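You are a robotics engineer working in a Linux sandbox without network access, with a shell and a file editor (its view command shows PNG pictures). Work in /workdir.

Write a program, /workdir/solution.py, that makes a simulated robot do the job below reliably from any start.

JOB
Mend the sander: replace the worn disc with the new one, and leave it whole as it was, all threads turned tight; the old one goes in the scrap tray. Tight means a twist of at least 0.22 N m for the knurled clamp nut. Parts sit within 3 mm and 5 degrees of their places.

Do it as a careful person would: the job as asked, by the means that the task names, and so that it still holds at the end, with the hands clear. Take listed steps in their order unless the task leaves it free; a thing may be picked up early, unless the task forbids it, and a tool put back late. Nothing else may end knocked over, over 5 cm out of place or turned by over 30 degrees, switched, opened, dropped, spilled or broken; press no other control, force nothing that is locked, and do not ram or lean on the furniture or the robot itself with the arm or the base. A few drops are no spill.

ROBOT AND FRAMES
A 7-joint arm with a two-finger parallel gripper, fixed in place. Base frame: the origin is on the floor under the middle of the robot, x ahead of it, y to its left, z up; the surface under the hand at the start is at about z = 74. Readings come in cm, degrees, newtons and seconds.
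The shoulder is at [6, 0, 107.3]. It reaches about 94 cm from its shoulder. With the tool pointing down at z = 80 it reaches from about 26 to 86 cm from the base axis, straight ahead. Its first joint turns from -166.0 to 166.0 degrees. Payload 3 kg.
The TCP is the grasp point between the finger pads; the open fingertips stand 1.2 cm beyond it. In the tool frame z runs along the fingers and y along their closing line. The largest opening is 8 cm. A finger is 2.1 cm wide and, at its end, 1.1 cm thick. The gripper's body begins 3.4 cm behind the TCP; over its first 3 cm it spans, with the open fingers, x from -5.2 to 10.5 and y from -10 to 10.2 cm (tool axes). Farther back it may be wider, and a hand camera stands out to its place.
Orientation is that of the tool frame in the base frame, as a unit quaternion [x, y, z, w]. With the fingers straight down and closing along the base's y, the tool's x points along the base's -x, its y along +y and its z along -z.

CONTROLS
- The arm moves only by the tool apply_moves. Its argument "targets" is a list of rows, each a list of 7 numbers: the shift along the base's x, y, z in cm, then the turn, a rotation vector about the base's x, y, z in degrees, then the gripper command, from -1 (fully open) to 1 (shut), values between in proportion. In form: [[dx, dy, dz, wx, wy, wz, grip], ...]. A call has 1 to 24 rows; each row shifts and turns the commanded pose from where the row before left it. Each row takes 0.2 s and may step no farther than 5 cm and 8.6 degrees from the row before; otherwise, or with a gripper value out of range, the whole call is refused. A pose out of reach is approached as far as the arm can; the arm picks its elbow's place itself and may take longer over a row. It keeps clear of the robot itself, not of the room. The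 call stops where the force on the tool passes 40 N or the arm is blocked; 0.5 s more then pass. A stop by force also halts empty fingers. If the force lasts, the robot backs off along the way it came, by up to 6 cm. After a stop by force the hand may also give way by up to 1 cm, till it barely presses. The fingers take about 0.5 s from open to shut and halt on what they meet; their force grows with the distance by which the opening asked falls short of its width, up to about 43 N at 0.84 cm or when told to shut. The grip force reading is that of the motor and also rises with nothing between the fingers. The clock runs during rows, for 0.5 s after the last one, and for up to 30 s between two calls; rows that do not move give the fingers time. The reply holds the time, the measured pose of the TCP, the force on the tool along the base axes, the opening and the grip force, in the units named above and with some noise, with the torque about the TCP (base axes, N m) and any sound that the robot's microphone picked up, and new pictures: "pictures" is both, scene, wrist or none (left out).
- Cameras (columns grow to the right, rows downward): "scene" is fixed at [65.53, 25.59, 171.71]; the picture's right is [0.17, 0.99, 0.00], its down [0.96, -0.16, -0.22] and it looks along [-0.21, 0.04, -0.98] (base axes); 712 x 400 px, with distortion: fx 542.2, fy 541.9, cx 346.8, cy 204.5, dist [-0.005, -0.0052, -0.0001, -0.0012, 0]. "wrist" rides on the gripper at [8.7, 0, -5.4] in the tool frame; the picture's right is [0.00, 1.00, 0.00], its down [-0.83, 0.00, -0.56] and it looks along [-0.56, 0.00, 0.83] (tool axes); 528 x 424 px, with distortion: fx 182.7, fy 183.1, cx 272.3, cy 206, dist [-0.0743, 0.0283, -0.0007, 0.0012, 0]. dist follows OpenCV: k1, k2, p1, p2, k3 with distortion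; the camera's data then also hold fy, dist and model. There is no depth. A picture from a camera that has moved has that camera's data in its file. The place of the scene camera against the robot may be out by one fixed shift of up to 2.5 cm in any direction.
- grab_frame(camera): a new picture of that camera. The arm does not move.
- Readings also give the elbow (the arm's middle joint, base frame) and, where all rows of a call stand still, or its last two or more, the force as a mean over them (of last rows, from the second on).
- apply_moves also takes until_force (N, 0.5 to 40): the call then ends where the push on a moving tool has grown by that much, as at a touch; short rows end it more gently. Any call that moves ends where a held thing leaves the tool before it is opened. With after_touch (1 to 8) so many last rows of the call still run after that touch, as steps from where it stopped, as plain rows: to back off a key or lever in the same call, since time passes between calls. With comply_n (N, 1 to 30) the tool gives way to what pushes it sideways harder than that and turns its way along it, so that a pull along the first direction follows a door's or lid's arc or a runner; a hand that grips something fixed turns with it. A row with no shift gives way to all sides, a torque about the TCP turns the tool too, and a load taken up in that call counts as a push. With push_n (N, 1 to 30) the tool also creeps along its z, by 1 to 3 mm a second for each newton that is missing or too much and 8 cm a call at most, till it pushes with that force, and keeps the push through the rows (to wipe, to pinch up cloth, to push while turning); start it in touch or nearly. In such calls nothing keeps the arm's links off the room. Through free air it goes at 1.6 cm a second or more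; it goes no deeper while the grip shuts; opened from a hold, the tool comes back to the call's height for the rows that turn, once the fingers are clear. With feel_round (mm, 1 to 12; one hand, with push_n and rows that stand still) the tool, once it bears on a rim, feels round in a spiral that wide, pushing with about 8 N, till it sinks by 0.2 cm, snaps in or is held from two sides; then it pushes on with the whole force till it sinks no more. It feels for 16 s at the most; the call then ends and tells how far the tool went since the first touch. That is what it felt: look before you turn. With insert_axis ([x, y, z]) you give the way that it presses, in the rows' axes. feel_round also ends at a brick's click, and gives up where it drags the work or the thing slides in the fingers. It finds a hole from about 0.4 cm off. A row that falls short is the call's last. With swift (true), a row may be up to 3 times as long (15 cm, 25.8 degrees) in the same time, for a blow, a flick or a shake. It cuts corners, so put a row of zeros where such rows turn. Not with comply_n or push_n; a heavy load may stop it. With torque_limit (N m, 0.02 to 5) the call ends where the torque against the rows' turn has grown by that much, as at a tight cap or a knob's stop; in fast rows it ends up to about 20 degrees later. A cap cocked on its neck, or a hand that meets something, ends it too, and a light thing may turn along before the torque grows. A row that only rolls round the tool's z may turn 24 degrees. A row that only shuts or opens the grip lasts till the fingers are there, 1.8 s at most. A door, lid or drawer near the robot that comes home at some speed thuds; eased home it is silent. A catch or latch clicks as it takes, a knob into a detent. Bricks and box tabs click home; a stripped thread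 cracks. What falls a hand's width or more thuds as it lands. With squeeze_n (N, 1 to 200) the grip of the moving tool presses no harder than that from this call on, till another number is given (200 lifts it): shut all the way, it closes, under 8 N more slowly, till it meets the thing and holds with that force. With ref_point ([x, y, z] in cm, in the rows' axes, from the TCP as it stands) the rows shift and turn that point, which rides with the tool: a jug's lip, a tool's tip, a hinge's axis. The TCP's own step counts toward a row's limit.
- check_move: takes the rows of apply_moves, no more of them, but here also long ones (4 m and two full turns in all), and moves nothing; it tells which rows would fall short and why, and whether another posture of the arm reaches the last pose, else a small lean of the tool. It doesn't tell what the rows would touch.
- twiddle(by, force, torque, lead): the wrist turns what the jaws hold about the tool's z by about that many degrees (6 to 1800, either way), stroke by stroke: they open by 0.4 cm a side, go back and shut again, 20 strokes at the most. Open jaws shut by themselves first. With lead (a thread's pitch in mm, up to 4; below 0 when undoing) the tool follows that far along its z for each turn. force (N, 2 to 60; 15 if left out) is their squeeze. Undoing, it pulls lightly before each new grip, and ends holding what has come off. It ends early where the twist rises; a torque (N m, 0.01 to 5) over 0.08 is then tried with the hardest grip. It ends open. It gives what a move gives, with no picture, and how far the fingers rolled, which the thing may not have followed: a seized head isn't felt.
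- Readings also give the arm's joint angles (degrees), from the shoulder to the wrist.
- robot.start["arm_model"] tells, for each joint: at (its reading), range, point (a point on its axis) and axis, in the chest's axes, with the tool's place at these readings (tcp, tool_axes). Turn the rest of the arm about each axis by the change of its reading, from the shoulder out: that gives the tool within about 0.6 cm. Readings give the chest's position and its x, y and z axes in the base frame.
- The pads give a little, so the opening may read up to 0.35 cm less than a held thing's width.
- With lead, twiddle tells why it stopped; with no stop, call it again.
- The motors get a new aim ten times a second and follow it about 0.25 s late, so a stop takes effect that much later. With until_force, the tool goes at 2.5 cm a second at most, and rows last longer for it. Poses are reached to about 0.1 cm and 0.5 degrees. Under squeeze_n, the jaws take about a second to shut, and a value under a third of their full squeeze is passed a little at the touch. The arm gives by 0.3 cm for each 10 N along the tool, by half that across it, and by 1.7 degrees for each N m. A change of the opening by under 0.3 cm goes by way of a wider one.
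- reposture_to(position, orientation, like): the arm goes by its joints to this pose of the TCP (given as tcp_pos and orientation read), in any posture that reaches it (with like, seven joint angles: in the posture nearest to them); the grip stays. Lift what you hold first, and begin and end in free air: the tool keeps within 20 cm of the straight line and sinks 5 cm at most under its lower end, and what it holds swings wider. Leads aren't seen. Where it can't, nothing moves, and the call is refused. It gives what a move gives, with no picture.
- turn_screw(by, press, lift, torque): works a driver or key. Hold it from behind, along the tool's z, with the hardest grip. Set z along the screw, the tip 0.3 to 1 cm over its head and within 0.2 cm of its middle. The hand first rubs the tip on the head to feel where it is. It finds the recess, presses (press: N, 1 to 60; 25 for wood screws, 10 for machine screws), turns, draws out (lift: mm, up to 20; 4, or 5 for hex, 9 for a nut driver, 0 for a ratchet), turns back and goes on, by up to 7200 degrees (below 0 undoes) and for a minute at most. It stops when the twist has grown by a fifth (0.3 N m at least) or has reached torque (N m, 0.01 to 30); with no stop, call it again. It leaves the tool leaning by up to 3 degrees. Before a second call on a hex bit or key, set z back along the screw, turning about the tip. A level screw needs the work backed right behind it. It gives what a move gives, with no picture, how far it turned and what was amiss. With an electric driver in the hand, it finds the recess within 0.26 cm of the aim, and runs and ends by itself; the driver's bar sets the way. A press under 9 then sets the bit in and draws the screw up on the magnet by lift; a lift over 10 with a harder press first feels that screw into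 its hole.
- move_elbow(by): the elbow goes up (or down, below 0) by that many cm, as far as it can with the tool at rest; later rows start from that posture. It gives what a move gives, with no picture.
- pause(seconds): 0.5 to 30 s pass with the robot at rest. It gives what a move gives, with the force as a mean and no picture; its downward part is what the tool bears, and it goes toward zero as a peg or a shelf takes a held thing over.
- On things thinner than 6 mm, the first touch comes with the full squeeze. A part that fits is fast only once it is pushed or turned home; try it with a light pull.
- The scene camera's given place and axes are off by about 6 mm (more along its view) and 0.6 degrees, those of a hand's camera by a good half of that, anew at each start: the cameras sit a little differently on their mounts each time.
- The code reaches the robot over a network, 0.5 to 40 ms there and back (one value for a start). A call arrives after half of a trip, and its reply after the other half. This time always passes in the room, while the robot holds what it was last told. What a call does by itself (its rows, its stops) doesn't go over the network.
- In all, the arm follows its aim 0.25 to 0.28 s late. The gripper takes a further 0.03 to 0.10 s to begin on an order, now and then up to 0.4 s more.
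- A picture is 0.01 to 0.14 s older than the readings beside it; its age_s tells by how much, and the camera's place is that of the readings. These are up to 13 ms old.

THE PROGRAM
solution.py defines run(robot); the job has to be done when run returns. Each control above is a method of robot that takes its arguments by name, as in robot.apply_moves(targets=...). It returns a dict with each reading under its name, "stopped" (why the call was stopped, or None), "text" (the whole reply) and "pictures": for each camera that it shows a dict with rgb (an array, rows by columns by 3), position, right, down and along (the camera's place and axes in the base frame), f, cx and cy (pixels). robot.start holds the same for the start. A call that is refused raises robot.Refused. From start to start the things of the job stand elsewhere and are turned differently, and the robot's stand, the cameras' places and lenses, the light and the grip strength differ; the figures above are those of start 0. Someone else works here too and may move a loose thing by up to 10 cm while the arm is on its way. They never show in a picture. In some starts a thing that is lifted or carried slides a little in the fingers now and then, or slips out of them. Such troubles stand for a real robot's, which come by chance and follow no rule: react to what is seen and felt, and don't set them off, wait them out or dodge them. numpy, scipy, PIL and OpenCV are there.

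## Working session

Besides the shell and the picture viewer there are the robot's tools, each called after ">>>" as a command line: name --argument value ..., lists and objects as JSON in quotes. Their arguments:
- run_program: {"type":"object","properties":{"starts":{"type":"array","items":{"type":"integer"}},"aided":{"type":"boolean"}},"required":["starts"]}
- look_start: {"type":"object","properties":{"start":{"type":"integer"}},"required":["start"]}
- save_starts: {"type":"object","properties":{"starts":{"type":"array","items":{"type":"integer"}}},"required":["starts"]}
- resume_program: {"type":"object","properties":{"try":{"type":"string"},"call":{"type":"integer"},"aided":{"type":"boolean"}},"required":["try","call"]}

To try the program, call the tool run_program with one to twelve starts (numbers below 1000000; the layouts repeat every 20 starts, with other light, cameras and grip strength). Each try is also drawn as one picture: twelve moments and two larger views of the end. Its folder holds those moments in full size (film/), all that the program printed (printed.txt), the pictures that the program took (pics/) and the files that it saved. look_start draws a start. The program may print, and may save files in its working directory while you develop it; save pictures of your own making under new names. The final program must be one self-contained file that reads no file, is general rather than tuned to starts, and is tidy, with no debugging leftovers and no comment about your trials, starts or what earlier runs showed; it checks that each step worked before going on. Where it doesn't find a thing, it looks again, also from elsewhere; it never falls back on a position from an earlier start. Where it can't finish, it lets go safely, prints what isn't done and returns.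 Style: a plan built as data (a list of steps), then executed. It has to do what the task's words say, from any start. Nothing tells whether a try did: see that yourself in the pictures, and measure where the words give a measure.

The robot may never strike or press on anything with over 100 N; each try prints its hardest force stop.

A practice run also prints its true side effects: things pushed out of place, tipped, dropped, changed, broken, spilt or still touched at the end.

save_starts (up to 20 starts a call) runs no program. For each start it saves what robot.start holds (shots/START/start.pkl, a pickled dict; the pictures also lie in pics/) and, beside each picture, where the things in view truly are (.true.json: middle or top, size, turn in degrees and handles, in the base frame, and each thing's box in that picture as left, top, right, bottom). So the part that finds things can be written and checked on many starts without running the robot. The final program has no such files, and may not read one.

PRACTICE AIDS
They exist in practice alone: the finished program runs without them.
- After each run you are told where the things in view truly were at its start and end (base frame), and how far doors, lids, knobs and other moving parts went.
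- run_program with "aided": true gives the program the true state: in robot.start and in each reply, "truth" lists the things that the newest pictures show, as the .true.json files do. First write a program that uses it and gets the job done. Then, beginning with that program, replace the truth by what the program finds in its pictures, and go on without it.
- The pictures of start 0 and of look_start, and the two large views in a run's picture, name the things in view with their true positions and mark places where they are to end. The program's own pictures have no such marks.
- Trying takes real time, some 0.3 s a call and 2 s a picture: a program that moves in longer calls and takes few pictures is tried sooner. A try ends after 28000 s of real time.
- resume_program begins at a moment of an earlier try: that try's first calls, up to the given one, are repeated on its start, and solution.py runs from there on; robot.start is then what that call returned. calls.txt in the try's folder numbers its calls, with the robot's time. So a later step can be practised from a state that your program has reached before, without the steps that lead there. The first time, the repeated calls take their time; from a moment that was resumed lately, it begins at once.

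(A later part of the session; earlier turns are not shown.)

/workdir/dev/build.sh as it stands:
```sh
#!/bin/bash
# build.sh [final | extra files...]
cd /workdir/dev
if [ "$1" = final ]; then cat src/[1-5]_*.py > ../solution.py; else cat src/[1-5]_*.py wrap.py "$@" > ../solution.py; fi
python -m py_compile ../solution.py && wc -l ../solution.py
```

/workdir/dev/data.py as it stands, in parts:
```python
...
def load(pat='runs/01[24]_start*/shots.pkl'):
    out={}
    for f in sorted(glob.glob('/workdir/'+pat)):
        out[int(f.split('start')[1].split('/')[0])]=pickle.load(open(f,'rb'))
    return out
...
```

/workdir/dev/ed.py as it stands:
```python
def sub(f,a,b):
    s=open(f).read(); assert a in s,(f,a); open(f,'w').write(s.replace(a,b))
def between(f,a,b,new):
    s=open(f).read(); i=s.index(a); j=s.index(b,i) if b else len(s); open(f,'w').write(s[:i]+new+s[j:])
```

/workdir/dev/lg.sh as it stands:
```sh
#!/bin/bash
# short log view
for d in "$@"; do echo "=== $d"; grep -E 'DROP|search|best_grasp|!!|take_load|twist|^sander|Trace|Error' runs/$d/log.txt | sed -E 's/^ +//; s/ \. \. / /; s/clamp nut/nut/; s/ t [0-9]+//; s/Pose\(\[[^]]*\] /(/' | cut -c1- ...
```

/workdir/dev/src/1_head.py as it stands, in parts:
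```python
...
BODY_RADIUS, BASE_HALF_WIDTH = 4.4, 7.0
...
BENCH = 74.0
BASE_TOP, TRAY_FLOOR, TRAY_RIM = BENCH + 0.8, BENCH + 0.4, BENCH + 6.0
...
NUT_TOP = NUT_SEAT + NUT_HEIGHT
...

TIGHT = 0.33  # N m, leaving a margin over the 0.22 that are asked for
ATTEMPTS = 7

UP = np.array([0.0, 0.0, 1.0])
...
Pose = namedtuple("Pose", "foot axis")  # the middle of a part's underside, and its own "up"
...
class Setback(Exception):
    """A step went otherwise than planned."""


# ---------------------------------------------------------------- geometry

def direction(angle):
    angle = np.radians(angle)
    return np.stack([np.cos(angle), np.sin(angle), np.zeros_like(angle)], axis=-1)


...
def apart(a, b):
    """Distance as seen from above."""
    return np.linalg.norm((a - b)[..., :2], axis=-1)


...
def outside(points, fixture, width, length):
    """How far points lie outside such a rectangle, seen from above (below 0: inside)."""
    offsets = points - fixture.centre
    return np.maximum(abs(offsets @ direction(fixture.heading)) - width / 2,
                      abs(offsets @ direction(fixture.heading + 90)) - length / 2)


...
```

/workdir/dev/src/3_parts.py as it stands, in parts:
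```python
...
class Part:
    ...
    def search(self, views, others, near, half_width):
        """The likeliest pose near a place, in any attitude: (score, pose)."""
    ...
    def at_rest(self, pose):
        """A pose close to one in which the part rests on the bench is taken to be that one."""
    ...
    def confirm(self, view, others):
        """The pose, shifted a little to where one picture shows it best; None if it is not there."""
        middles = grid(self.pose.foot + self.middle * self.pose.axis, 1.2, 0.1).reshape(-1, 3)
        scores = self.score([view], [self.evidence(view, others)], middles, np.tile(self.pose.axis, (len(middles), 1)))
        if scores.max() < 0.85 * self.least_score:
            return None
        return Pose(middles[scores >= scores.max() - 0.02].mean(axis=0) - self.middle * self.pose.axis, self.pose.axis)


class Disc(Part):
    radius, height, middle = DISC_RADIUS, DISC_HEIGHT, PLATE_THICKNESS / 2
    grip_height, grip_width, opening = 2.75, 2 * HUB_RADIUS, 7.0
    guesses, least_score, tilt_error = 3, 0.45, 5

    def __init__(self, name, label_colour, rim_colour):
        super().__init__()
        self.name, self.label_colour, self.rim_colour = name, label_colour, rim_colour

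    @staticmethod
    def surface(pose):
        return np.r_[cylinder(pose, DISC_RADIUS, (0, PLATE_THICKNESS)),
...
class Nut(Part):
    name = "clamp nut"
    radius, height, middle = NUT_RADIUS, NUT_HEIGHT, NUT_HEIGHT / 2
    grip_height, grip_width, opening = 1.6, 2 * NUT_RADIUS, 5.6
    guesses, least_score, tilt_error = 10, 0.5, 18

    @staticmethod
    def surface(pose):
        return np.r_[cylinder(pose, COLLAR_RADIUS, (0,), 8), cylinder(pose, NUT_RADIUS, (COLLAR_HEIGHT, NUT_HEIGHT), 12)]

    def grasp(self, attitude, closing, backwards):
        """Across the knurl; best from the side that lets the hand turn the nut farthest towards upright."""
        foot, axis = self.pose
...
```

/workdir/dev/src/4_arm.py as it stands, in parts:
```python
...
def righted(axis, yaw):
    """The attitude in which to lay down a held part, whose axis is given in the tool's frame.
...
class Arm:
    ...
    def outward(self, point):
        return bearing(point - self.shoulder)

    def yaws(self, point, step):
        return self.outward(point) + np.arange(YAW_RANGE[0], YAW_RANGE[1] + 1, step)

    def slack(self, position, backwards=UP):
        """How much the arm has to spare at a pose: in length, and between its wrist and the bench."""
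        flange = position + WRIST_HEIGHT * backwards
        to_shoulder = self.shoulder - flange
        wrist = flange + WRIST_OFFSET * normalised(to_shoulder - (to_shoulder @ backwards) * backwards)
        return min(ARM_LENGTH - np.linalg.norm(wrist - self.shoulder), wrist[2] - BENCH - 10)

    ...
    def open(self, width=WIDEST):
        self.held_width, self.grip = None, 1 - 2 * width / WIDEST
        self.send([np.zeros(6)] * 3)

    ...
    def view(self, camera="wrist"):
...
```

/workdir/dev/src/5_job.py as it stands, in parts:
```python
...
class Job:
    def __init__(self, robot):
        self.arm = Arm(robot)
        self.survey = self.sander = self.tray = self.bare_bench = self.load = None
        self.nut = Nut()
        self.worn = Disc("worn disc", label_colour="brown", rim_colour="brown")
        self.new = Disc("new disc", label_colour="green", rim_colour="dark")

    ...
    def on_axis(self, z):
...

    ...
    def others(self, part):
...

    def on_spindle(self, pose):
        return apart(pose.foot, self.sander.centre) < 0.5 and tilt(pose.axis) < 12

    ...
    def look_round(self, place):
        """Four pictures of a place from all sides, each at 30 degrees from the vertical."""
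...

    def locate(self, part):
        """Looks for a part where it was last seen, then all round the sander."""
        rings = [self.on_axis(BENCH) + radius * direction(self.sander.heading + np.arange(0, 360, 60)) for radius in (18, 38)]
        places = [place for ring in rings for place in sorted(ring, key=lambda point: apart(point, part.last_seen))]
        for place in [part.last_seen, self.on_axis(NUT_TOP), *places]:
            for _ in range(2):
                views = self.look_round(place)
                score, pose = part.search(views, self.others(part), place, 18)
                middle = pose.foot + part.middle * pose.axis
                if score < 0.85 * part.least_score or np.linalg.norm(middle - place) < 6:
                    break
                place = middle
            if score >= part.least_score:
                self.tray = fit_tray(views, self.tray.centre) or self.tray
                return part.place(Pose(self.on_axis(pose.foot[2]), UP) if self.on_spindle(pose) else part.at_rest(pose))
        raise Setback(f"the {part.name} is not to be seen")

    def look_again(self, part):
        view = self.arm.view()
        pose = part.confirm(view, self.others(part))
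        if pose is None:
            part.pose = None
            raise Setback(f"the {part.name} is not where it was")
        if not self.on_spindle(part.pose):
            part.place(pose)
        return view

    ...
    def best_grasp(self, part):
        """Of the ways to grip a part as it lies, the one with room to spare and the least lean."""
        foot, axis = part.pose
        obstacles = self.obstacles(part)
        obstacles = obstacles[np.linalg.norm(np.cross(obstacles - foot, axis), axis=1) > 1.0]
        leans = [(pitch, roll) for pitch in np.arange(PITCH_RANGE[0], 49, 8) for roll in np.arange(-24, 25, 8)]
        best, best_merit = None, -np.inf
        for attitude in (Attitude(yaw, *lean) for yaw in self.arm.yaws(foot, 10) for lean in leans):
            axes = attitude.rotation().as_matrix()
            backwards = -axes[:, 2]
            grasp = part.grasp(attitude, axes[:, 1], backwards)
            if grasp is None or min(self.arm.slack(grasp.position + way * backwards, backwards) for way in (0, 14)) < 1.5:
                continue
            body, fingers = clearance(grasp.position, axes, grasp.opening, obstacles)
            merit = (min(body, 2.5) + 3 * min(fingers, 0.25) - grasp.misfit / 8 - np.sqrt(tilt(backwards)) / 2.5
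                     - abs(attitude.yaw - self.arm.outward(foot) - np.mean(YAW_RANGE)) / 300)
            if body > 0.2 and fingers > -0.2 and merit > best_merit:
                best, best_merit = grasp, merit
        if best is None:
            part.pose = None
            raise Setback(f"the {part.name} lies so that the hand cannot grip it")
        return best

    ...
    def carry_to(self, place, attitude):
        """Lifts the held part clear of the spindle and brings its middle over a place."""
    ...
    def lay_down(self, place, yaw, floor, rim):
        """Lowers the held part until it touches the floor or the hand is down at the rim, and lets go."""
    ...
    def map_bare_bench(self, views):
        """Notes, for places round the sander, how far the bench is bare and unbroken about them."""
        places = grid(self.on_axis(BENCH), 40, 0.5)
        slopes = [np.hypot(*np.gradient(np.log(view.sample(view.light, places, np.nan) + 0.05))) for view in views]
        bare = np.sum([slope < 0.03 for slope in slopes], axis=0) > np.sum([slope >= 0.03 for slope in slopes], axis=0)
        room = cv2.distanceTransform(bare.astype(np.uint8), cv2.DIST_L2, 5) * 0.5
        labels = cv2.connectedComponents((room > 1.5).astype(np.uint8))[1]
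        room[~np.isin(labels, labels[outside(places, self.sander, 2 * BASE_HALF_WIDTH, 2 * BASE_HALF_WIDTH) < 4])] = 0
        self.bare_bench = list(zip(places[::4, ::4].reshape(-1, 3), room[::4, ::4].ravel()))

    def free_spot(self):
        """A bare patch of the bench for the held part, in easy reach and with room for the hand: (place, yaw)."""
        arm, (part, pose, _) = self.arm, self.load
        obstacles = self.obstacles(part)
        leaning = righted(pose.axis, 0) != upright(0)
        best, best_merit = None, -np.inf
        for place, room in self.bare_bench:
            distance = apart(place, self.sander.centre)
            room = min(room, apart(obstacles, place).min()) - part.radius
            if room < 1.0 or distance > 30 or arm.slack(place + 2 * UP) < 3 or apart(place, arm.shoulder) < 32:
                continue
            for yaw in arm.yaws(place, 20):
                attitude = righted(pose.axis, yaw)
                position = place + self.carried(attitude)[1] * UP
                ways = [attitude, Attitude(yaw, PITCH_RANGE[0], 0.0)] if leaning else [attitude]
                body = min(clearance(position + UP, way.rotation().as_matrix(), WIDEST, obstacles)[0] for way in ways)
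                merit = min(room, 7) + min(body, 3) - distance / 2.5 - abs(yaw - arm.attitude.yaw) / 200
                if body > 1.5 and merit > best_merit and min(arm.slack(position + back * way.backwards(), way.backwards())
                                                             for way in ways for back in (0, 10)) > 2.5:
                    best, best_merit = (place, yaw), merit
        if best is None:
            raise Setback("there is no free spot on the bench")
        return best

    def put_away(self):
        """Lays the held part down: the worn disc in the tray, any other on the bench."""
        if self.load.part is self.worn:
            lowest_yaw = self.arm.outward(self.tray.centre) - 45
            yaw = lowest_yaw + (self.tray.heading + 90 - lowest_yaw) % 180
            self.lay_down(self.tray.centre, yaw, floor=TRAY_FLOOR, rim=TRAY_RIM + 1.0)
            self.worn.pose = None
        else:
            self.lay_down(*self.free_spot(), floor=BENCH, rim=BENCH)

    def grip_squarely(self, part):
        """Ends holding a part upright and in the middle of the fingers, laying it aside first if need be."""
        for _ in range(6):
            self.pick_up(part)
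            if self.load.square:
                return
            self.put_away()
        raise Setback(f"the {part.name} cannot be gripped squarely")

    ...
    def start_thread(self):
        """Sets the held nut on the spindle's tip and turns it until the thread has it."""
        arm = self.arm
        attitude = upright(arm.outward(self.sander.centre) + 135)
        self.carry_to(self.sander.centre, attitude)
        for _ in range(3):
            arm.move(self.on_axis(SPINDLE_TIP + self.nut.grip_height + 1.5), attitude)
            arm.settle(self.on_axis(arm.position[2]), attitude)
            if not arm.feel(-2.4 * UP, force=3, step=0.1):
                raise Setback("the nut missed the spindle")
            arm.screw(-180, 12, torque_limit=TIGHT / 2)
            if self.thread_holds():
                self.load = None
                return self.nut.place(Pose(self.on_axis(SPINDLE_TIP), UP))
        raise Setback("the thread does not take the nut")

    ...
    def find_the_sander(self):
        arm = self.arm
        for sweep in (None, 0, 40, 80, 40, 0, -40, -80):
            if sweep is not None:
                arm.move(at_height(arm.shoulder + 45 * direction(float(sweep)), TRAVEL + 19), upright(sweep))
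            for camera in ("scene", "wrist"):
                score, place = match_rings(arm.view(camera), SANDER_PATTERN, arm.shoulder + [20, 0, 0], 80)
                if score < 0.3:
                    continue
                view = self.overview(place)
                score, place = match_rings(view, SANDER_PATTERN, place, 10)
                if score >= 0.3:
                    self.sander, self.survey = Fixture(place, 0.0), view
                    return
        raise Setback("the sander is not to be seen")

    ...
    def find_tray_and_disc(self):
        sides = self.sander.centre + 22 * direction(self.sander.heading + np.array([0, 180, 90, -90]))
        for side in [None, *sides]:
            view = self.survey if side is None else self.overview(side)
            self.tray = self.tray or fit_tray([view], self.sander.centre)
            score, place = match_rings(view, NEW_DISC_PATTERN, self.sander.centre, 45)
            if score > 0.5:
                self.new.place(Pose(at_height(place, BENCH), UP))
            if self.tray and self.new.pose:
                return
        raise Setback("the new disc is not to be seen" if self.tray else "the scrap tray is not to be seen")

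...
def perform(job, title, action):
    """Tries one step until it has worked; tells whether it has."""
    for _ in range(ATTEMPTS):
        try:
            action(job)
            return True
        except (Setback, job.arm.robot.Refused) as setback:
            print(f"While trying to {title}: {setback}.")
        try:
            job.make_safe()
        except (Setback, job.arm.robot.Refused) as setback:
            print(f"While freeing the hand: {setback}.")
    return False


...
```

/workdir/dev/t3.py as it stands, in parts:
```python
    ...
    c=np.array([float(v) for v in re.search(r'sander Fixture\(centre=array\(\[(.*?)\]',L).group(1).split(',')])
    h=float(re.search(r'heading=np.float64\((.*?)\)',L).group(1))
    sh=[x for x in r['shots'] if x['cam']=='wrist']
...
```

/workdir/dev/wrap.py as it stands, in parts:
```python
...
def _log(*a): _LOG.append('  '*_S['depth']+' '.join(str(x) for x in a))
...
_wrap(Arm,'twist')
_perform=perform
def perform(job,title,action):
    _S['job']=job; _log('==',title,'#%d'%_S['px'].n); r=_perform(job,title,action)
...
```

View /workdir/dev/v.png

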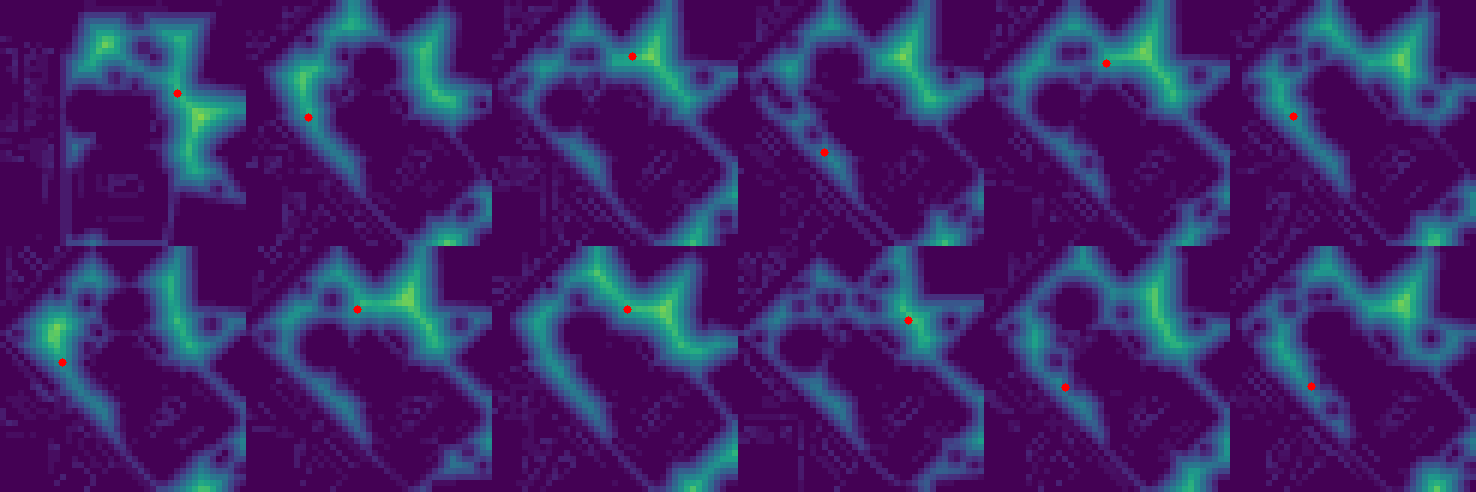

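```bash
cd /workdir/dev/src && python - <<'E'
exec(open('../ed.py').read())
sub('1_head.py','''TIGHT = 0.33  # N m, leaving a margin over the 0.22 that are asked for
ATTEMPTS = 7
''','''SNUG, TIGHT = 0.16, 0.30  # N m; tight leaves a margin over the 0.22 that are asked for
ATTEMPTS = 12
''')
sub('1_head.py','''    """A step went otherwise than planned."""
''','''    """A step went otherwise than planned."""


class Impasse(Setback):
    """A setback that another attempt is unlikely to overcome."""
''')
sub('3_parts.py','if scores.max() < 0.85 * self.least_score:','if scores.max() < self.glimpse_score:')
sub('3_parts.py','guesses, least_score, tilt_error = 3, 0.45, 5','guesses, glimpse_score, least_score, tilt_error = 3, 0.38, 0.45, 5')
sub('3_parts.py','guesses, least_score, tilt_error = 10, 0.5, 18','guesses, glimpse_score, least_score, tilt_error = 10, 0.43, 0.54, 18')
f='5_job.py'
sub(f,'self.survey = self.sander = self.tray = self.bare_bench = self.load = None','self.survey = self.sander = self.tray = self.bare_bench = self.bench_outline = self.load = None')
sub(f,'''    def on_spindle(self, pose):''','''    def inland(self, point):
        """How far a point lies inside the edges of the bench."""
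        return cv2.pointPolygonTest(self.bench_outline, (float(point[0]), float(point[1])), True)

    def on_spindle(self, pose):''')
between(f,'    def locate(self, part):','    def look_again(self, part):','''    def locate(self, part):
        """Looks for a part where it was last seen, then all over the bench round the sander."""
        rings = [self.on_axis(BENCH) + radius * direction(self.sander.heading + np.arange(0, 360, 60)) for radius in (18, 38)]
        places = [place for ring in rings for place in sorted(ring, key=lambda point: apart(point, part.last_seen))
                  if self.inland(place) > -3]
        for place in [part.last_seen, self.on_axis(NUT_TOP), *places]:
            for _ in range(2):
                views = self.look_round(place)
                score, pose = part.search(views, self.others(part), place, 18)
                middle = pose.foot + part.middle * pose.axis
                score *= self.inland(middle) > -6
                if score < part.glimpse_score or np.linalg.norm(middle - place) < 6:
                    break
                place = middle
            if score >= part.least_score:
                self.tray = fit_tray(views, self.tray.centre) or self.tray
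                return part.place(Pose(self.on_axis(pose.foot[2]), UP) if self.on_spindle(pose) else part.at_rest(pose))
        raise Impasse(f"the {part.name} is not to be seen")

''')
sub(f,'raise Setback(f"the {part.name} lies so that','raise Impasse(f"the {part.name} lies so that')
sub(f,'''        room[~np.isin(labels, labels[outside(places, self.sander, 2 * BASE_HALF_WIDTH, 2 * BASE_HALF_WIDTH) < 4])] = 0
''','''        room[~np.isin(labels, labels[outside(places, self.sander, 2 * BASE_HALF_WIDTH, 2 * BASE_HALF_WIDTH) < 4])] = 0
        self.bench_outline = cv2.convexHull(places[room > 1.5][:, :2].astype(np.float32))
''')
sub(f,'''"""A bare patch of the bench for the held part, in easy reach and with room for the hand: (place, yaw)."""''','''"""A bare patch for the held part, in easy reach, far from the edges and with room for the hand: (place, yaw)."""''')
sub(f,'''            for yaw in arm.yaws(place, 20):
''','''            margin = min(self.inland(place), arm.slack(place + 2 * UP) + 12, 25)
            for yaw in arm.yaws(place, 20):
''')
sub(f,'merit = min(room, 7) + min(body, 3) - distance / 2.5 -','merit = min(room, 7) + min(body, 3) + (margin - distance) / 2.5 -')
between(f,'    def put_away(self):','    def grip_squarely(self, part):','''    def yaw_at_tray(self):
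        lowest = self.arm.outward(self.tray.centre) - 45
        return lowest + (self.tray.heading + 90 - lowest) % 180

    def put_away(self):
        """Lays the held part down: the worn disc in the tray, any other on the bench."""
        if self.load.part is not self.worn:
            return self.lay_down(*self.free_spot(), floor=BENCH, rim=BENCH)
        self.carry_to(self.tray.centre, righted(self.load.pose.axis, self.yaw_at_tray()))
        tray = fit_tray([self.arm.view()], self.tray.centre)
        if tray and apart(tray.centre, self.tray.centre) > 2:
            self.tray = tray
        self.lay_down(self.tray.centre, self.yaw_at_tray(), floor=TRAY_FLOOR, rim=TRAY_RIM + 1.0)
        self.worn.pose = None

''')
sub(f,'TIGHT / 2','SNUG')
sub(f,'''    for _ in range(ATTEMPTS):
        try:
            action(job)
            return True
        except (Setback, job.arm.robot.Refused) as setback:
            print(f"While trying to {title}: {setback}.")
''','''    attempts = ATTEMPTS
    while attempts > 0:
        try:
            action(job)
            return True
        except (Setback, job.arm.robot.Refused) as setback:
            print(f"While trying to {title}: {setback}.")
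            attempts -= 4 if isinstance(setback, Impasse) else 1
''')
sub(f,'raise Setback("the sander is not to be seen")','raise Impasse("the sander is not to be seen")')
sub(f,'raise Setback("the new disc is not to be seen" if','raise Impasse("the new disc is not to be seen" if')
sub('../wrap.py',"_perform=perform\n","""_ft=fit_tray
def fit_tray(v,n):
    r=_ft(v,n); _log('fit_tray',len(v),n,'->',r and (r.centre,round(r.heading,1))); return r
_perform=perform
""")
E
cd /workdir; dev/build.sh; rm -rf __pycache__
```

```text
1254 ../solution.py
```

>>> run_program --starts '[48,49,50,51,52,53,54,55,56,57,58,59]'

```text
start 48: the program ran to its end; ended at 606 s after 334 calls; force stops 0; side effects: none; picture: runs/025_start48/film.png
truly, at the start (base frame, cm): new disc middle [34.3, 37.5, 75.4], turned 35.0 degrees; knurled clamp nut middle [48.8, 29.0, 87.1], turned -45.0 degrees; worn disc middle [48.8, 29.0, 84.8], turned -45.0 degrees; scrap tray top [62.2, 14.2, 74.4], turned -45.0 degrees
truly, at the end (base frame, cm): new disc middle [48.8, 29.0, 84.8], turned 35.0 degrees; knurled clamp nut middle [48.8, 29.0, 87.1], turned -165.0 degrees; worn disc middle [62.4, 14.1, 75.8], turned -79.0 degrees; scrap tray top [62.2, 14.2, 74.4], turned -45.0 degrees; scrap tray middle [62.2, 14.2, 77.0], turned -45.0 degrees
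Done: the new disc is on, the nut is tight and the worn disc is in the scrap tray.

start 49: the program ran to its end; ended at 669 s after 312 calls; force stops 0; side effects: none; picture: runs/025_start49/film.png
truly, at the start (base frame, cm): new disc middle [38.8, 53.9, 75.4], turned 169.0 degrees; knurled clamp nut middle [45.2, 39.6, 87.1], turned -45.0 degrees; worn disc middle [45.2, 39.6, 84.8], turned -45.0 degrees; scrap tray top [58.7, 24.8, 74.4], turned -45.0 degrees; scrap tray middle [58.7, 24.8, 77.0], turned -45.0 degrees
truly, at the end (base frame, cm): new disc middle [45.2, 39.7, 84.8], turned 175.0 degrees; knurled clamp nut middle [45.2, 39.6, 87.1], turned 30.0 degrees; worn disc middle [59.2, 24.6, 75.8], turned -92.0 degrees; scrap tray top [58.7, 24.8, 74.4], turned -45.0 degrees; scrap tray middle [58.7, 24.8, 77.0], turned -45.0 degrees
While trying to screw the clamp nut on: the clamp nut is not where it was.
Done: the new disc is on, the nut is tight and the worn disc is in the scrap tray.

start 50: the program ran to its end; ended at 800 s after 417 calls; force stops 0; side effects: none; picture: runs/025_start50/film.png
truly, at the start (base frame, cm): new disc middle [35.7, 60.5, 75.4], turned 157.0 degrees; knurled clamp nut middle [45.3, 46.7, 87.1], turned -45.0 degrees; worn disc middle [45.3, 46.7, 84.8], turned -45.0 degrees; scrap tray top [58.7, 31.8, 74.4], turned -45.0 degrees; scrap tray middle [58.7, 31.8, 77.0], turned -45.0 degrees
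truly, at the end (base frame, cm): new disc middle [45.2, 46.7, 84.8], turned 155.0 degrees; knurled clamp nut middle [45.3, 46.7, 87.1], turned 110.0 degrees; worn disc middle [58.8, 31.6, 75.8], turned -95.0 degrees; scrap tray top [58.7, 31.8, 74.4], turned -45.0 degrees; scrap tray middle [58.7, 31.8, 77.0], turned -45.0 degrees
While trying to take off the clamp nut and lay it on the bench: it slipped out of the fingers.
Done: the new disc is on, the nut is tight and the worn disc is in the scrap tray.

start 51: the program ran to its end; ended at 580 s after 293 calls; force stops 0; side effects: none; picture: runs/025_start51/film.png
truly, at the start (base frame, cm): new disc middle [35.7, 51.8, 75.4], turned -40.0 degrees; knurled clamp nut middle [45.3, 32.5, 87.1], turned -45.0 degrees; worn disc middle [45.3, 32.5, 84.8], turned -45.0 degrees; scrap tray top [58.7, 17.7, 74.4], turned -45.0 degrees
truly, at the end (base frame, cm): new disc middle [45.2, 32.5, 84.8], turned -39.0 degrees; knurled clamp nut middle [45.3, 32.5, 87.1], turned 154.0 degrees; worn disc middle [59.1, 17.6, 75.8], turned -87.0 degrees; scrap tray top [58.7, 17.7, 74.4], turned -45.0 degrees; scrap tray middle [58.7, 17.7, 77.0], turned -45.0 degrees
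Done: the new disc is on, the nut is tight and the worn disc is in the scrap tray.

start 52: the program ran to its end; ended at 651 s after 383 calls; force stops 0; side effects: none; picture: runs/025_start52/film.png
truly, at the start (base frame, cm): new disc middle [22.7, 42.0, 75.4], turned -105.0 degrees; knurled clamp nut middle [45.2, 32.5, 87.1], turned -45.0 degrees; worn disc middle [45.2, 32.5, 84.8], turned -45.0 degrees; scrap tray top [58.7, 17.7, 74.4], turned -45.0 degrees
truly, at the end (base frame, cm): new disc middle [45.3, 32.5, 84.8], turned -106.0 degrees; knurled clamp nut middle [45.2, 32.5, 87.1], turned 66.0 degrees; worn disc middle [58.8, 17.4, 75.8], turned -86.0 degrees; scrap tray top [58.7, 17.7, 74.4], turned -45.0 degrees; scrap tray middle [58.7, 17.7, 77.0], turned -45.0 degrees
Done: the new disc is on, the nut is tight and the worn disc is in the scrap tray.

start 53: the program ran to its end; ended at 746 s after 408 calls; force stops 0; side effects: none; picture: runs/025_start53/film.png
truly, at the start (base frame, cm): new disc middle [34.8, 51.1, 75.4], turned -89.0 degrees; knurled clamp nut middle [48.8, 43.1, 87.1], turned -45.0 degrees; worn disc middle [48.8, 43.1, 84.8], turned -45.0 degrees; scrap tray top [62.2, 28.3, 74.4], turned -45.0 degrees
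truly, at the end (base frame, cm): new disc middle [48.7, 43.1, 84.8], turned -94.0 degrees; knurled clamp nut middle [48.8, 43.1, 87.1], turned -22.0 degrees; worn disc middle [62.7, 28.2, 75.8], turned -91.0 degrees; scrap tray top [62.2, 28.3, 74.4], turned -45.0 degrees; scrap tray middle [62.2, 28.3, 77.0], turned -45.0 degrees
While trying to take off the clamp nut and lay it on the bench: it slipped out of the fingers.
While trying to fit the new disc: it slipped out of the fingers.
Done: the new disc is on, the nut is tight and the worn disc is in the scrap tray.

start 54: the program ran to its end; ended at 597 s after 313 calls; force stops 0; side effects: none; picture: runs/025_start54/film.png
truly, at the start (base frame, cm): new disc middle [32.2, 50.6, 75.4], turned 83.0 degrees; knurled clamp nut middle [45.3, 39.6, 87.1], turned -45.0 degrees; worn disc middle [45.3, 39.6, 84.8], turned -45.0 degrees; scrap tray top [58.7, 24.7, 74.4], turned -45.0 degrees
truly, at the end (base frame, cm): new disc middle [45.3, 39.6, 84.8], turned 83.0 degrees; knurled clamp nut middle [45.3, 39.6, 87.1], turned 157.0 degrees; worn disc middle [58.7, 24.5, 75.8], turned -92.0 degrees; scrap tray top [58.7, 24.7, 74.4], turned -45.0 degrees; scrap tray middle [58.7, 24.7, 77.0], turned -45.0 degrees
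Done: the new disc is on, the nut is tight and the worn disc is in the scrap tray.

start 55: the program ran to its end; ended at 817 s after 390 calls; force stops 0; side effects: none; picture: runs/025_start55/film.png
truly, at the start (base frame, cm): new disc middle [37.5, -4.9, 75.4], turned 76.0 degrees; knurled clamp nut middle [50.0, -9.0, 87.1], turned -90.0 degrees; worn disc middle [50.0, -9.0, 84.8], turned -90.0 degrees; scrap tray top [49.0, -29.0, 74.4], turned -90.0 degrees
truly, at the end (base frame, cm): new disc middle [50.0, -9.0, 84.8], turned 78.0 degrees; knurled clamp nut middle [50.0, -9.0, 87.1], turned -40.0 degrees; worn disc middle [49.2, -29.3, 75.8], turned -124.0 degrees; scrap tray top [49.0, -29.0, 74.4], turned -90.0 degrees; scrap tray middle [49.0, -29.0, 77.0], turned -90.0 degrees
While trying to screw the clamp nut on: it slipped out of the fingers.
While trying to screw the clamp nut on: it slipped out of the fingers.
While trying to screw the clamp nut on: the fingers did not close on it squarely.
Done: the new disc is on, the nut is tight and the worn disc is in the scrap tray.

start 56: the program ran to its end; ended at 683 s after 428 calls; force stops 0; side effects: none; picture: runs/025_start56/film.png
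truly, at the start (base frame, cm): new disc middle [53.8, 50.9, 75.4], turned -175.0 degrees; knurled clamp nut middle [52.3, 32.5, 87.1], turned -45.0 degrees; worn disc middle [52.3, 32.5, 84.8], turned -45.0 degrees; scrap tray top [65.8, 17.7, 74.4], turned -45.0 degrees; coarse disc pack middle [-0.4, 75.3, 74.7], turned -59.0 degrees
truly, at the end (base frame, cm): new disc middle [52.4, 32.5, 84.8], turned -174.0 degrees; knurled clamp nut middle [52.3, 32.5, 87.1], turned 173.0 degrees; worn disc middle [65.9, 17.6, 75.8], turned -81.0 degrees; scrap tray top [65.8, 17.7, 74.4], turned -45.0 degrees; scrap tray middle [65.8, 17.7, 77.0], turned -45.0 degrees
Done: the new disc is on, the nut is tight and the worn disc is in the scrap tray.

start 57: the program ran to its end; ended at 668 s after 399 calls; force stops 0; side effects: none; picture: runs/025_start57/film.png
truly, at the start (base frame, cm): new disc middle [21.3, 37.5, 75.4], turned 99.0 degrees; knurled clamp nut middle [38.2, 32.5, 87.1], turned -45.0 degrees; worn disc middle [38.2, 32.5, 84.8], turned -45.0 degrees; scrap tray top [51.6, 17.7, 74.4], turned -45.0 degrees; scrap tray middle [51.6, 17.7, 77.0], turned -45.0 degrees; blue plug middle [69.6, -18.0, 74.7], turned 44.0 degrees
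truly, at the end (base frame, cm): new disc middle [38.2, 32.5, 84.8], turned 98.0 degrees; knurled clamp nut middle [38.2, 32.5, 87.1], turned 163.0 degrees; worn disc middle [51.9, 17.5, 75.8], turned -91.0 degrees; scrap tray top [51.6, 17.7, 74.4], turned -45.0 degrees; scrap tray middle [51.6, 17.7, 77.0], turned -45.0 degrees
Done: the new disc is on, the nut is tight and the worn disc is in the scrap tray.

start 58: the program ran to its end; ended at 586 s after 307 calls; force stops 0; side effects: none; picture: runs/025_start58/film.png
truly, at the start (base frame, cm): new disc middle [48.1, 60.1, 75.4], turned 55.0 degrees; knurled clamp nut middle [55.9, 43.1, 87.1], turned -45.0 degrees; worn disc middle [55.9, 43.1, 84.8], turned -45.0 degrees; scrap tray top [69.3, 28.3, 74.4], turned -45.0 degrees
truly, at the end (base frame, cm): new disc middle [55.9, 43.1, 84.8], turned 55.0 degrees; knurled clamp nut middle [55.9, 43.1, 87.1], turned 64.0 degrees; worn disc middle [69.7, 28.2, 75.8], turned -88.0 degrees; scrap tray top [69.3, 28.3, 74.4], turned -45.0 degrees; scrap tray middle [69.3, 28.3, 77.0], turned -45.0 degrees
Done: the new disc is on, the nut is tight and the worn disc is in the scrap tray.

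start 59: the program ran to its end; ended at 576 s after 290 calls; force stops 0; side effects: none; picture: runs/025_start59/film.png
truly, at the start (base frame, cm): new disc middle [32.9, 49.0, 75.4], turned -51.0 degrees; knurled clamp nut middle [48.8, 43.1, 87.1], turned -45.0 degrees; worn disc middle [48.8, 43.1, 84.8], turned -45.0 degrees; scrap tray top [62.2, 28.3, 74.4], turned -45.0 degrees
truly, at the end (base frame, cm): new disc middle [48.8, 43.2, 84.8], turned -51.0 degrees; knurled clamp nut middle [48.8, 43.1, 87.1], turned 166.0 degrees; worn disc middle [62.2, 28.1, 75.8], turned -91.0 degrees; scrap tray top [62.2, 28.3, 74.4], turned -45.0 degrees; scrap tray middle [62.2, 28.3, 77.0], turned -45.0 degrees
Done: the new disc is on, the nut is tight and the worn disc is in the scrap tray.
```

```bash
cd /workdir; for s in $(seq 48 59); do echo "== $s: $(grep take_load runs/025_start$s/log.txt | head -1 | grep -o 'f [0-9]*')  $(sed -n '/== tighten/,$p' runs/025_start$s/log.txt | grep -E 'twist|make_safe' | sed -E 's/.*-> //' | tr '\n' ' ')"; grep -E 'fit_tray|free_spot' runs/025_start$s/log.txt | sed -E 's/^ +//; s/array//; s/np.float64//' | cut -c1-120 | tr '\n' ';'; echo; done; dev/lg.sh 025_start50 025_start53 025_start55;  grep -h 'left the tool' runs/025*/log.txt | cut -c1-120
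```

```text
== 48: f 32  -0.01 0.06 0.08 0.17 0.21 0.25 0.25 0.27 0.25 0.21 0.21 0.12 0.08 0.11 0.17 0.30 
fit_tray 1 [48.78 28.99  0.  ] -> (([62.37, 14.  , 74.  ]), (135.2));free_spot #92 t 191 -> ([60.83 42.93 74.  ],183.06);fit_tray 1 [62.37 14.   74.  ] -> (([62.01, 13.96, 74.  ]), (135.6));fit_tray 4 [62.37 14.   74.  ] -> (([62.25, 14.14, 74.  ]), (134.9));
== 49: f 43  0.00 0.22 0.20 0.25 0.31 
fit_tray 1 [45.25 39.63  0.  ] -> (([59.1, 24.5, 74. ]), (133.0));free_spot #92 t 195 -> ([63.3  49.59 74.  ],225.88);fit_tray 1 [59.1 24.5 74. ] -> (([58.42, 24.54, 74.  ]), (135.0));fit_tray 4 [59.1 24.5 74. ] -> (([58.59, 24.77, 74.  ]), (134.3));fit_tray 4 [58.59 24.77 74.  ] -> (([58.77, 24.72, 74.  ]), (136.5));free_spot #184 t 390 -> ([63.3  49.59 74.  ],-54.12);
== 50: f 32  -0.00 0.16 0.20 0.25 0.29 0.26 0.20 0.29 0.20 0.25 0.17 0.29 0.27 0.39 
fit_tray 1 [45.25 46.67  0.  ] -> (([58.85, 31.74, 74.  ]), (134.4));free_spot #103 t 207 -> ([47.31 62.65 74.  ],241.60);fit_tray 4 [58.85 31.74 74.  ] -> None;free_spot #135 t 280 -> ([21.31 52.65 74.  ],138.79);fit_tray 1 [58.85 31.74 74.  ] -> (([58.43, 31.71, 74.  ]), (135.4));fit_tray 4 [58.85 31.74 74.  ] -> (([58.7 , 31.89, 74.  ]), (133.9));fit_tray 4 [58.7  31.89 74.  ] -> None;free_spot #210 t 440 -> ([21.31 56.65 74.  ],139.88);fit_tray 4 [58.7  31.89 74.  ] -> None;
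== 51: f 39  0.00 0.17 0.17 0.27 0.29 0.33 
fit_tray 1 [45.24 32.53  0.  ] -> (([59.07, 17.56, 74.  ]), (133.3));free_spot #97 t 200 -> ([57.29 50.58 74.  ],169.60);fit_tray 1 [59.07 17.56 74.  ] -> (([58.36, 17.64, 74.  ]), (135.3));fit_tray 4 [59.07 17.56 74.  ] -> (([58.65, 17.76, 74.  ]), (134.6));
== 52: f 35  0.01 0.17 0.20 0.27 0.28 0.27 0.26 0.23 0.22 0.12 0.27 0.28 0.28 0.27 0.20 0.20 0.24 0.21 0.23 0.33 
fit_tray 1 [45.25 32.51  0.  ] -> (([58.78, 17.36, 74.  ]), (133.2));free_spot #97 t 198 -> ([57.27 44.48 74.  ],185.95);fit_tray 1 [58.78 17.36 74.  ] -> (([58.41, 17.49, 74.  ]), (135.2));fit_tray 4 [58.78 17.36 74.  ] -> (([58.68, 17.64, 74.  ]), (133.9));
== 53: f 30  -0.01 0.12 0.19 0.22 0.22 0.21 0.28 0.24 0.13 0.20 0.32 
fit_tray 1 [48.77 43.13  0.  ] -> (([62.7 , 28.28, 74.  ]), (134.0));free_spot #97 t 199 -> ([46.75 61.2  74.  ],181.35);fit_tray 4 [62.7  28.28 74.  ] -> (([62.62, 28.2 , 74.  ]), (134.6));free_spot #130 t 275 -> ([46.75 61.2  74.  ],181.35);fit_tray 1 [62.62 28.2  74.  ] -> (([61.94, 28.06, 74.  ]), (135.4));fit_tray 4 [62.62 28.2  74.  ] -> (([62.16, 28.35, 74.  ]), (134.3));fit_tray 4 [62.16 28.35 74.  ] -> (([62.26, 28.25, 74.  ]), (133.6));
== 54: f 40  -0.01 0.13 0.24 0.21 0.23 0.18 0.15 0.15 0.14 0.06 0.19 0.29 
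fit_tray 1 [45.27 39.6   0.  ] -> (([58.71, 24.54, 74.  ]), (133.9));free_spot #96 t 199 -> ([47.23 59.56 74.  ],180.31);fit_tray 1 [58.71 24.54 74.  ] -> (([58.45, 24.54, 74.  ]), (135.1));fit_tray 4 [58.71 24.54 74.  ] -> (([58.65, 24.72, 74.  ]), (134.4));
== 55: f 40  -0.01 0.11 0.18 0.19 0.19 0.26 0.38 
fit_tray 1 [49.99 -9.    0.  ] -> (([ 49.01, -29.21,  74.  ]), (89.0));free_spot #94 t 192 -> ([68.03 -0.98 74.  ],124.10);fit_tray 1 [ 49.01 -29.21  74.  ] -> (([ 48.76, -28.88,  74.  ]), (90.0));fit_tray 4 [ 49.01 -29.21  74.  ] -> (([ 49.06, -29.  ,  74.  ]), (89.0));fit_tray 4 [ 49.06 -29.    74.  ] -> (([ 50.33, -30.44,  74.  ]), (169.9));fit_tray 4 [ 50.33 -30.44  74.  ] -> (([ 49.49, -29.27,  74.  ]), (93.1));fit_tray 4 [ 49.49 -29.27  74.  ] -> (([ 49.25, -31.57,  74.  ]), (109.9));free_spot #231 t 494 -> ([68.03 -0.98 74.  ],104.10);fit_tray 4 [ 49.25 -31.57  74.  ] -> (([ 48.84, -28.02,  74.  ]), (86.4));
== 56: f 34  -0.01 0.13 0.15 0.17 0.16 0.20 0.21 0.27 0.28 0.27 0.26 0.25 0.20 0.17 0.14 0.27 0.23 0.28 0.22 0.23 0.21 0.23 0.15 0.14 0.20 0.29 0.34 
fit_tray 1 [52.34 32.54  0.  ] -> (([66.  , 17.47, 74.  ]), (133.9));free_spot #98 t 200 -> ([66.38 46.54 74.  ],162.63);fit_tray 1 [66.   17.47 74.  ] -> (([65.55, 17.45, 74.  ]), (135.1));fit_tray 4 [66.   17.47 74.  ] -> (([65.79, 17.69, 74.  ]), (134.6));
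== 57: f 30  -0.01 0.11 0.18 0.18 0.21 0.25 0.21 0.25 0.21 0.18 0.04 0.22 0.21 0.23 0.19 0.23 0.18 0.15 0.21 0.16 0.33 
fit_tray 1 [38.18 32.54  0.  ] -> (([51.9 , 17.54, 74.  ]), (133.7));free_spot #98 t 200 -> ([38.14 52.51 74.  ],183.52);fit_tray 1 [51.9  17.54 74.  ] -> (([51.24, 17.56, 74.  ]), (135.3));fit_tray 4 [51.9  17.54 74.  ] -> (([51.43, 17.71, 74.  ]), (134.6));
== 58: f 34  0.00 0.20 0.14 0.21 0.21 0.30 0.32 
fit_tray 1 [55.85 43.14  0.  ] -> (([69.59, 28.15, 74.  ]), (133.6));free_spot #95 t 195 -> ([41.9 37.2 74. ],31.02);fit_tray 1 [69.59 28.15 74.  ] -> (([68.95, 28.28, 74.  ]), (135.6));fit_tray 4 [69.59 28.15 74.  ] -> (([69.31, 28.34, 74.  ]), (134.0));
== 59: f 37  -0.01 0.13 0.14 0.20 0.24 0.26 0.28 0.30 
fit_tray 1 [48.79 43.14  0.  ] -> (([62.34, 28.06, 74.  ]), (134.3));free_spot #91 t 194 -> ([48.71 61.15 74.  ],180.08);fit_tray 1 [62.34 28.06 74.  ] -> (([61.79, 28.08, 74.  ]), (135.2));fit_tray 4 [62.34 28.06 74.  ] -> (([61.99, 28.24, 74.  ]), (134.0));
=== 025_start50
sander Fixture(centre=array([45.25, 46.67,  0.  ]), heading=np.float64(316.0)) tray Fixture(centre=array([58.85, 31.74, 74.  ]), heading=np.float64(13
take_load nut (tilt 0 az 0) #103 w 3.26 f 32 
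lay_down [47.31 62.65 74.  ] 241.60 #103 !! it slipped out of the fingers
carry_to [47.31 62.65 74.  ] (241.60,0.00,0.00) #103 !! it slipped out of the fingers
search [47.37 62.82 90.55] 18 #117 -> (0.85,(tilt 173 az 1)) centre [40.66 64.5  74.99] 
search [40.66 64.5  74.99] 18 #125 -> (0.85,(tilt 172 az 26)) centre [40.69 64.63 75.06] 
best_grasp nut #125 -> ([40.69 64.63 75.8 ],(216.77,-8.00,0),5.60,3.30,198.50)
take_load nut (tilt 180 az 26) #135 w 3.25 f 32 
best_grasp worn disc #145 -> ([45.25 46.67 86.15],(94.93,0.00,0),7.00,4.40,0.00)
take_load worn disc (tilt 0 az 0) #153 w 4.23 f 32 
search [58.8  31.61 74.98] 18 #172 -> (0.77,(tilt 4 az 164)) centre [58.68 31.65 75.52] 
best_grasp new disc #172 -> ([35.85 60.42 76.75],(-21.30,0.00,0),7.00,4.40,0.00)
take_load new disc (tilt 0 az 0) #183 w 4.34 f 32 
search [21.41 52.63 74.9 ] 18 #201 -> (0.78,(tilt 174 az 112)) centre [23.4  51.53 74.95] 
best_grasp nut #201 -> ([23.4  51.53 75.8 ],(86.34,-24.00,0),5.60,3.30,174.50)
take_load nut (tilt 180 az 112) #210 w 3.29 f 32 
search [21.24 56.71 74.9 ] 18 #228 -> (0.78,(tilt 2 az -127)) centre [19.16 59.   74.9 ] 
best_grasp nut #228 -> ([19.16 59.   75.6 ],(122.43,0.00,0),5.60,3.30,45.00)
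take_load nut (tilt 0 az 0) #240 w 3.31 f 32 
twist #308 -> -0.00
twist #333 -> 0.16
twist #338 -> 0.20
twist #343 -> 0.25
twist #348 -> 0.29
twist #353 -> 0.26
twist #358 -> 0.20
twist #363 -> 0.29
twist #368 -> 0.20
twist #373 -> 0.25
twist #378 -> 0.17
twist #398 -> 0.29
twist #403 -> 0.27
twist #408 -> 0.39
=== 025_start53
sander Fixture(centre=array([48.77, 43.13,  0.  ]), heading=np.float64(316.0)) tray Fixture(centre=array([62.7 , 28.28, 74.  ]), heading=np.float64(13
take_load nut (tilt 0 az 0) #97 w 3.25 f 30 
lay_down [46.75 61.2  74.  ] 181.35 #97 !! it slipped out of the fingers
carry_to [46.75 61.2  74.  ] (181.35,0.00,0.00) #97 !! it slipped out of the fingers
search [48.79 43.11 90.8 ] 18 #109 -> (0.79,(tilt 3 az -175)) centre [48.82 43.21 87.91] 
take_load nut (tilt 0 az 0) #130 w 3.25 f 30 
best_grasp worn disc #139 -> ([48.77 43.13 86.15],(90.25,0.00,0),7.00,4.40,0.00)
take_load worn disc (tilt 0 az 0) #151 w 4.18 f 30 
search [62.7  28.14 74.98] 18 #170 -> (0.78,(tilt 6 az -172)) centre [62.44 28.23 75.71] 
best_grasp new disc #170 -> ([34.77 51.13 76.75],(5.64,0.00,0),7.00,4.40,0.00)
take_load new disc (tilt 0 az 0) #179 w 4.33 f 30 
carry_to [48.77 43.13  0.  ] (5.62,0.00,0.00) #179 !! it slipped out of the fingers
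search [34.79 51.13 91.97] 18 #192 -> (0.96,(tilt 4 az 155)) centre [34.56 50.61 75.52] 
search [34.61 50.58 74.69] 18 #200 -> (0.94,(tilt 2 az -168)) centre [34.62 50.59 75.37] 
best_grasp new disc #200 -> ([34.65 50.59 76.75],(5.48,0.00,0),7.00,4.40,0.00)
take_load new disc (tilt 0 az 0) #209 w 4.26 f 30 
best_grasp nut #223 -> ([46.78 61.39 75.6 ],(101.41,0.00,0),5.60,3.30,45.00)
take_load nut (tilt 0 az 0) #232 w 3.34 f 30 
twist #309 -> -0.01
twist #338 -> 0.12
twist #343 -> 0.19
twist #348 -> 0.22
twist #353 -> 0.22
twist #358 -> 0.21
twist #363 -> 0.28
twist #368 -> 0.24
twist #374 -> 0.13
twist #394 -> 0.20
twist #399 -> 0.32
=== 025_start55
sander Fixture(centre=array([49.99, -9.  ,  0.  ]), heading=np.float64(270.0)) tray Fixture(centre=array([ 49.01, -29.21,  74.  ]), heading=np.float64
take_load nut (tilt 0 az 0) #94 w 3.31 f 40 
best_grasp worn disc #102 -> ([49.99 -9.   86.15],(33.43,0.00,0),7.00,4.40,0.00)
take_load worn disc (tilt 0 az 0) #111 w 4.32 f 40 
search [ 49.16 -29.17  74.98] 18 #130 -> (0.75,(tilt 4 az -18)) centre [ 49.39 -29.35  75.58] 
best_grasp new disc #130 -> ([37.66 -4.95 76.75],(-23.88,0.00,0),7.00,4.40,0.00)
take_load new disc (tilt 0 az 0) #138 w 4.23 f 40 
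best_grasp nut #148 -> ([67.97 -0.96 75.6 ],(44.11,0.00,0),5.60,3.30,45.00)
take_load nut (tilt 0 az 0) #156 w 3.26 f 40 
start_thread #156 !! it slipped out of the fingers
carry_to [49.99 -9.    0.  ] (123.43,0.00,0.00) #156 !! it slipped out of the fingers
search [68.04 -0.91 78.52] 18 #168 -> (0.80,(tilt 5 az 94)) centre [67.81 -0.87 74.95] 
best_grasp nut #168 -> ([67.81 -0.87 75.6 ],(44.19,0.00,0),5.60,3.30,45.00)
take_load nut (tilt 0 az 0) #176 w 3.27 f 40 
start_thread #176 !! it slipped out of the fingers
carry_to [49.99 -9.    0.  ] (123.43,0.00,0.00) #176 !! it slipped out of the fingers
pick_up nut #181 !! the fingers did not close on it squarely
search [67.8  -0.63 90.77] 18 #189 -> (0.80,(tilt 176 az 118)) centre [72.72 -5.81 74.95] 
search [72.72 -5.81 74.95] 18 #197 -> (0.83,(tilt 175 az -25)) centre [72.83 -5.9  74.88] 
best_grasp nut #197 -> ([72.83 -5.9  75.8 ],(69.95,-24.00,0),5.60,3.30,174.50)
search [73.13 -6.25 74.9 ] 18 #219 -> (0.77,(tilt 173 az 16)) centre [76.15 -9.34 74.9 ] 
best_grasp nut #219 -> ([76.15 -9.34 75.8 ],(37.41,-24.00,0),5.60,3.30,174.50)
take_load nut (tilt 180 az 16) #231 w 3.31 f 40 
search [68.15 -1.17 74.9 ] 18 #249 -> (0.78,(tilt 4 az -2)) centre [68.11  1.43 74.85] 
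best_grasp nut #249 -> ([68.11  1.43 75.6 ],(46.32,0.00,0),5.60,3.30,45.00)
take_load nut (tilt 0 az 0) #260 w 3.23 f 40 
twist #331 -> -0.01
twist #344 -> 0.11
twist #361 -> 0.18
twist #366 -> 0.19
twist #371 -> 0.19
twist #376 -> 0.26
twist #381 -> 0.38
  #181 t 373.1 [34.79, 51.13, 91.98] w 0.01 F [0.0, 0.0, -0.8] T -0.02 stopped in row 6: the held thing left the tool; t
    #157 t 323.1 [68.04, -0.91, 78.54] w 0.0 F [-0.6, 1.2, 0.5] T -0.02 stopped in row 9: the held thing left the tool; 
    #178 t 372.6 [67.8, -0.63, 90.79] w 0.01 F [-0.1, 1.0, -0.5] T 0.0 stopped in row 6: the held thing left the tool; t
```

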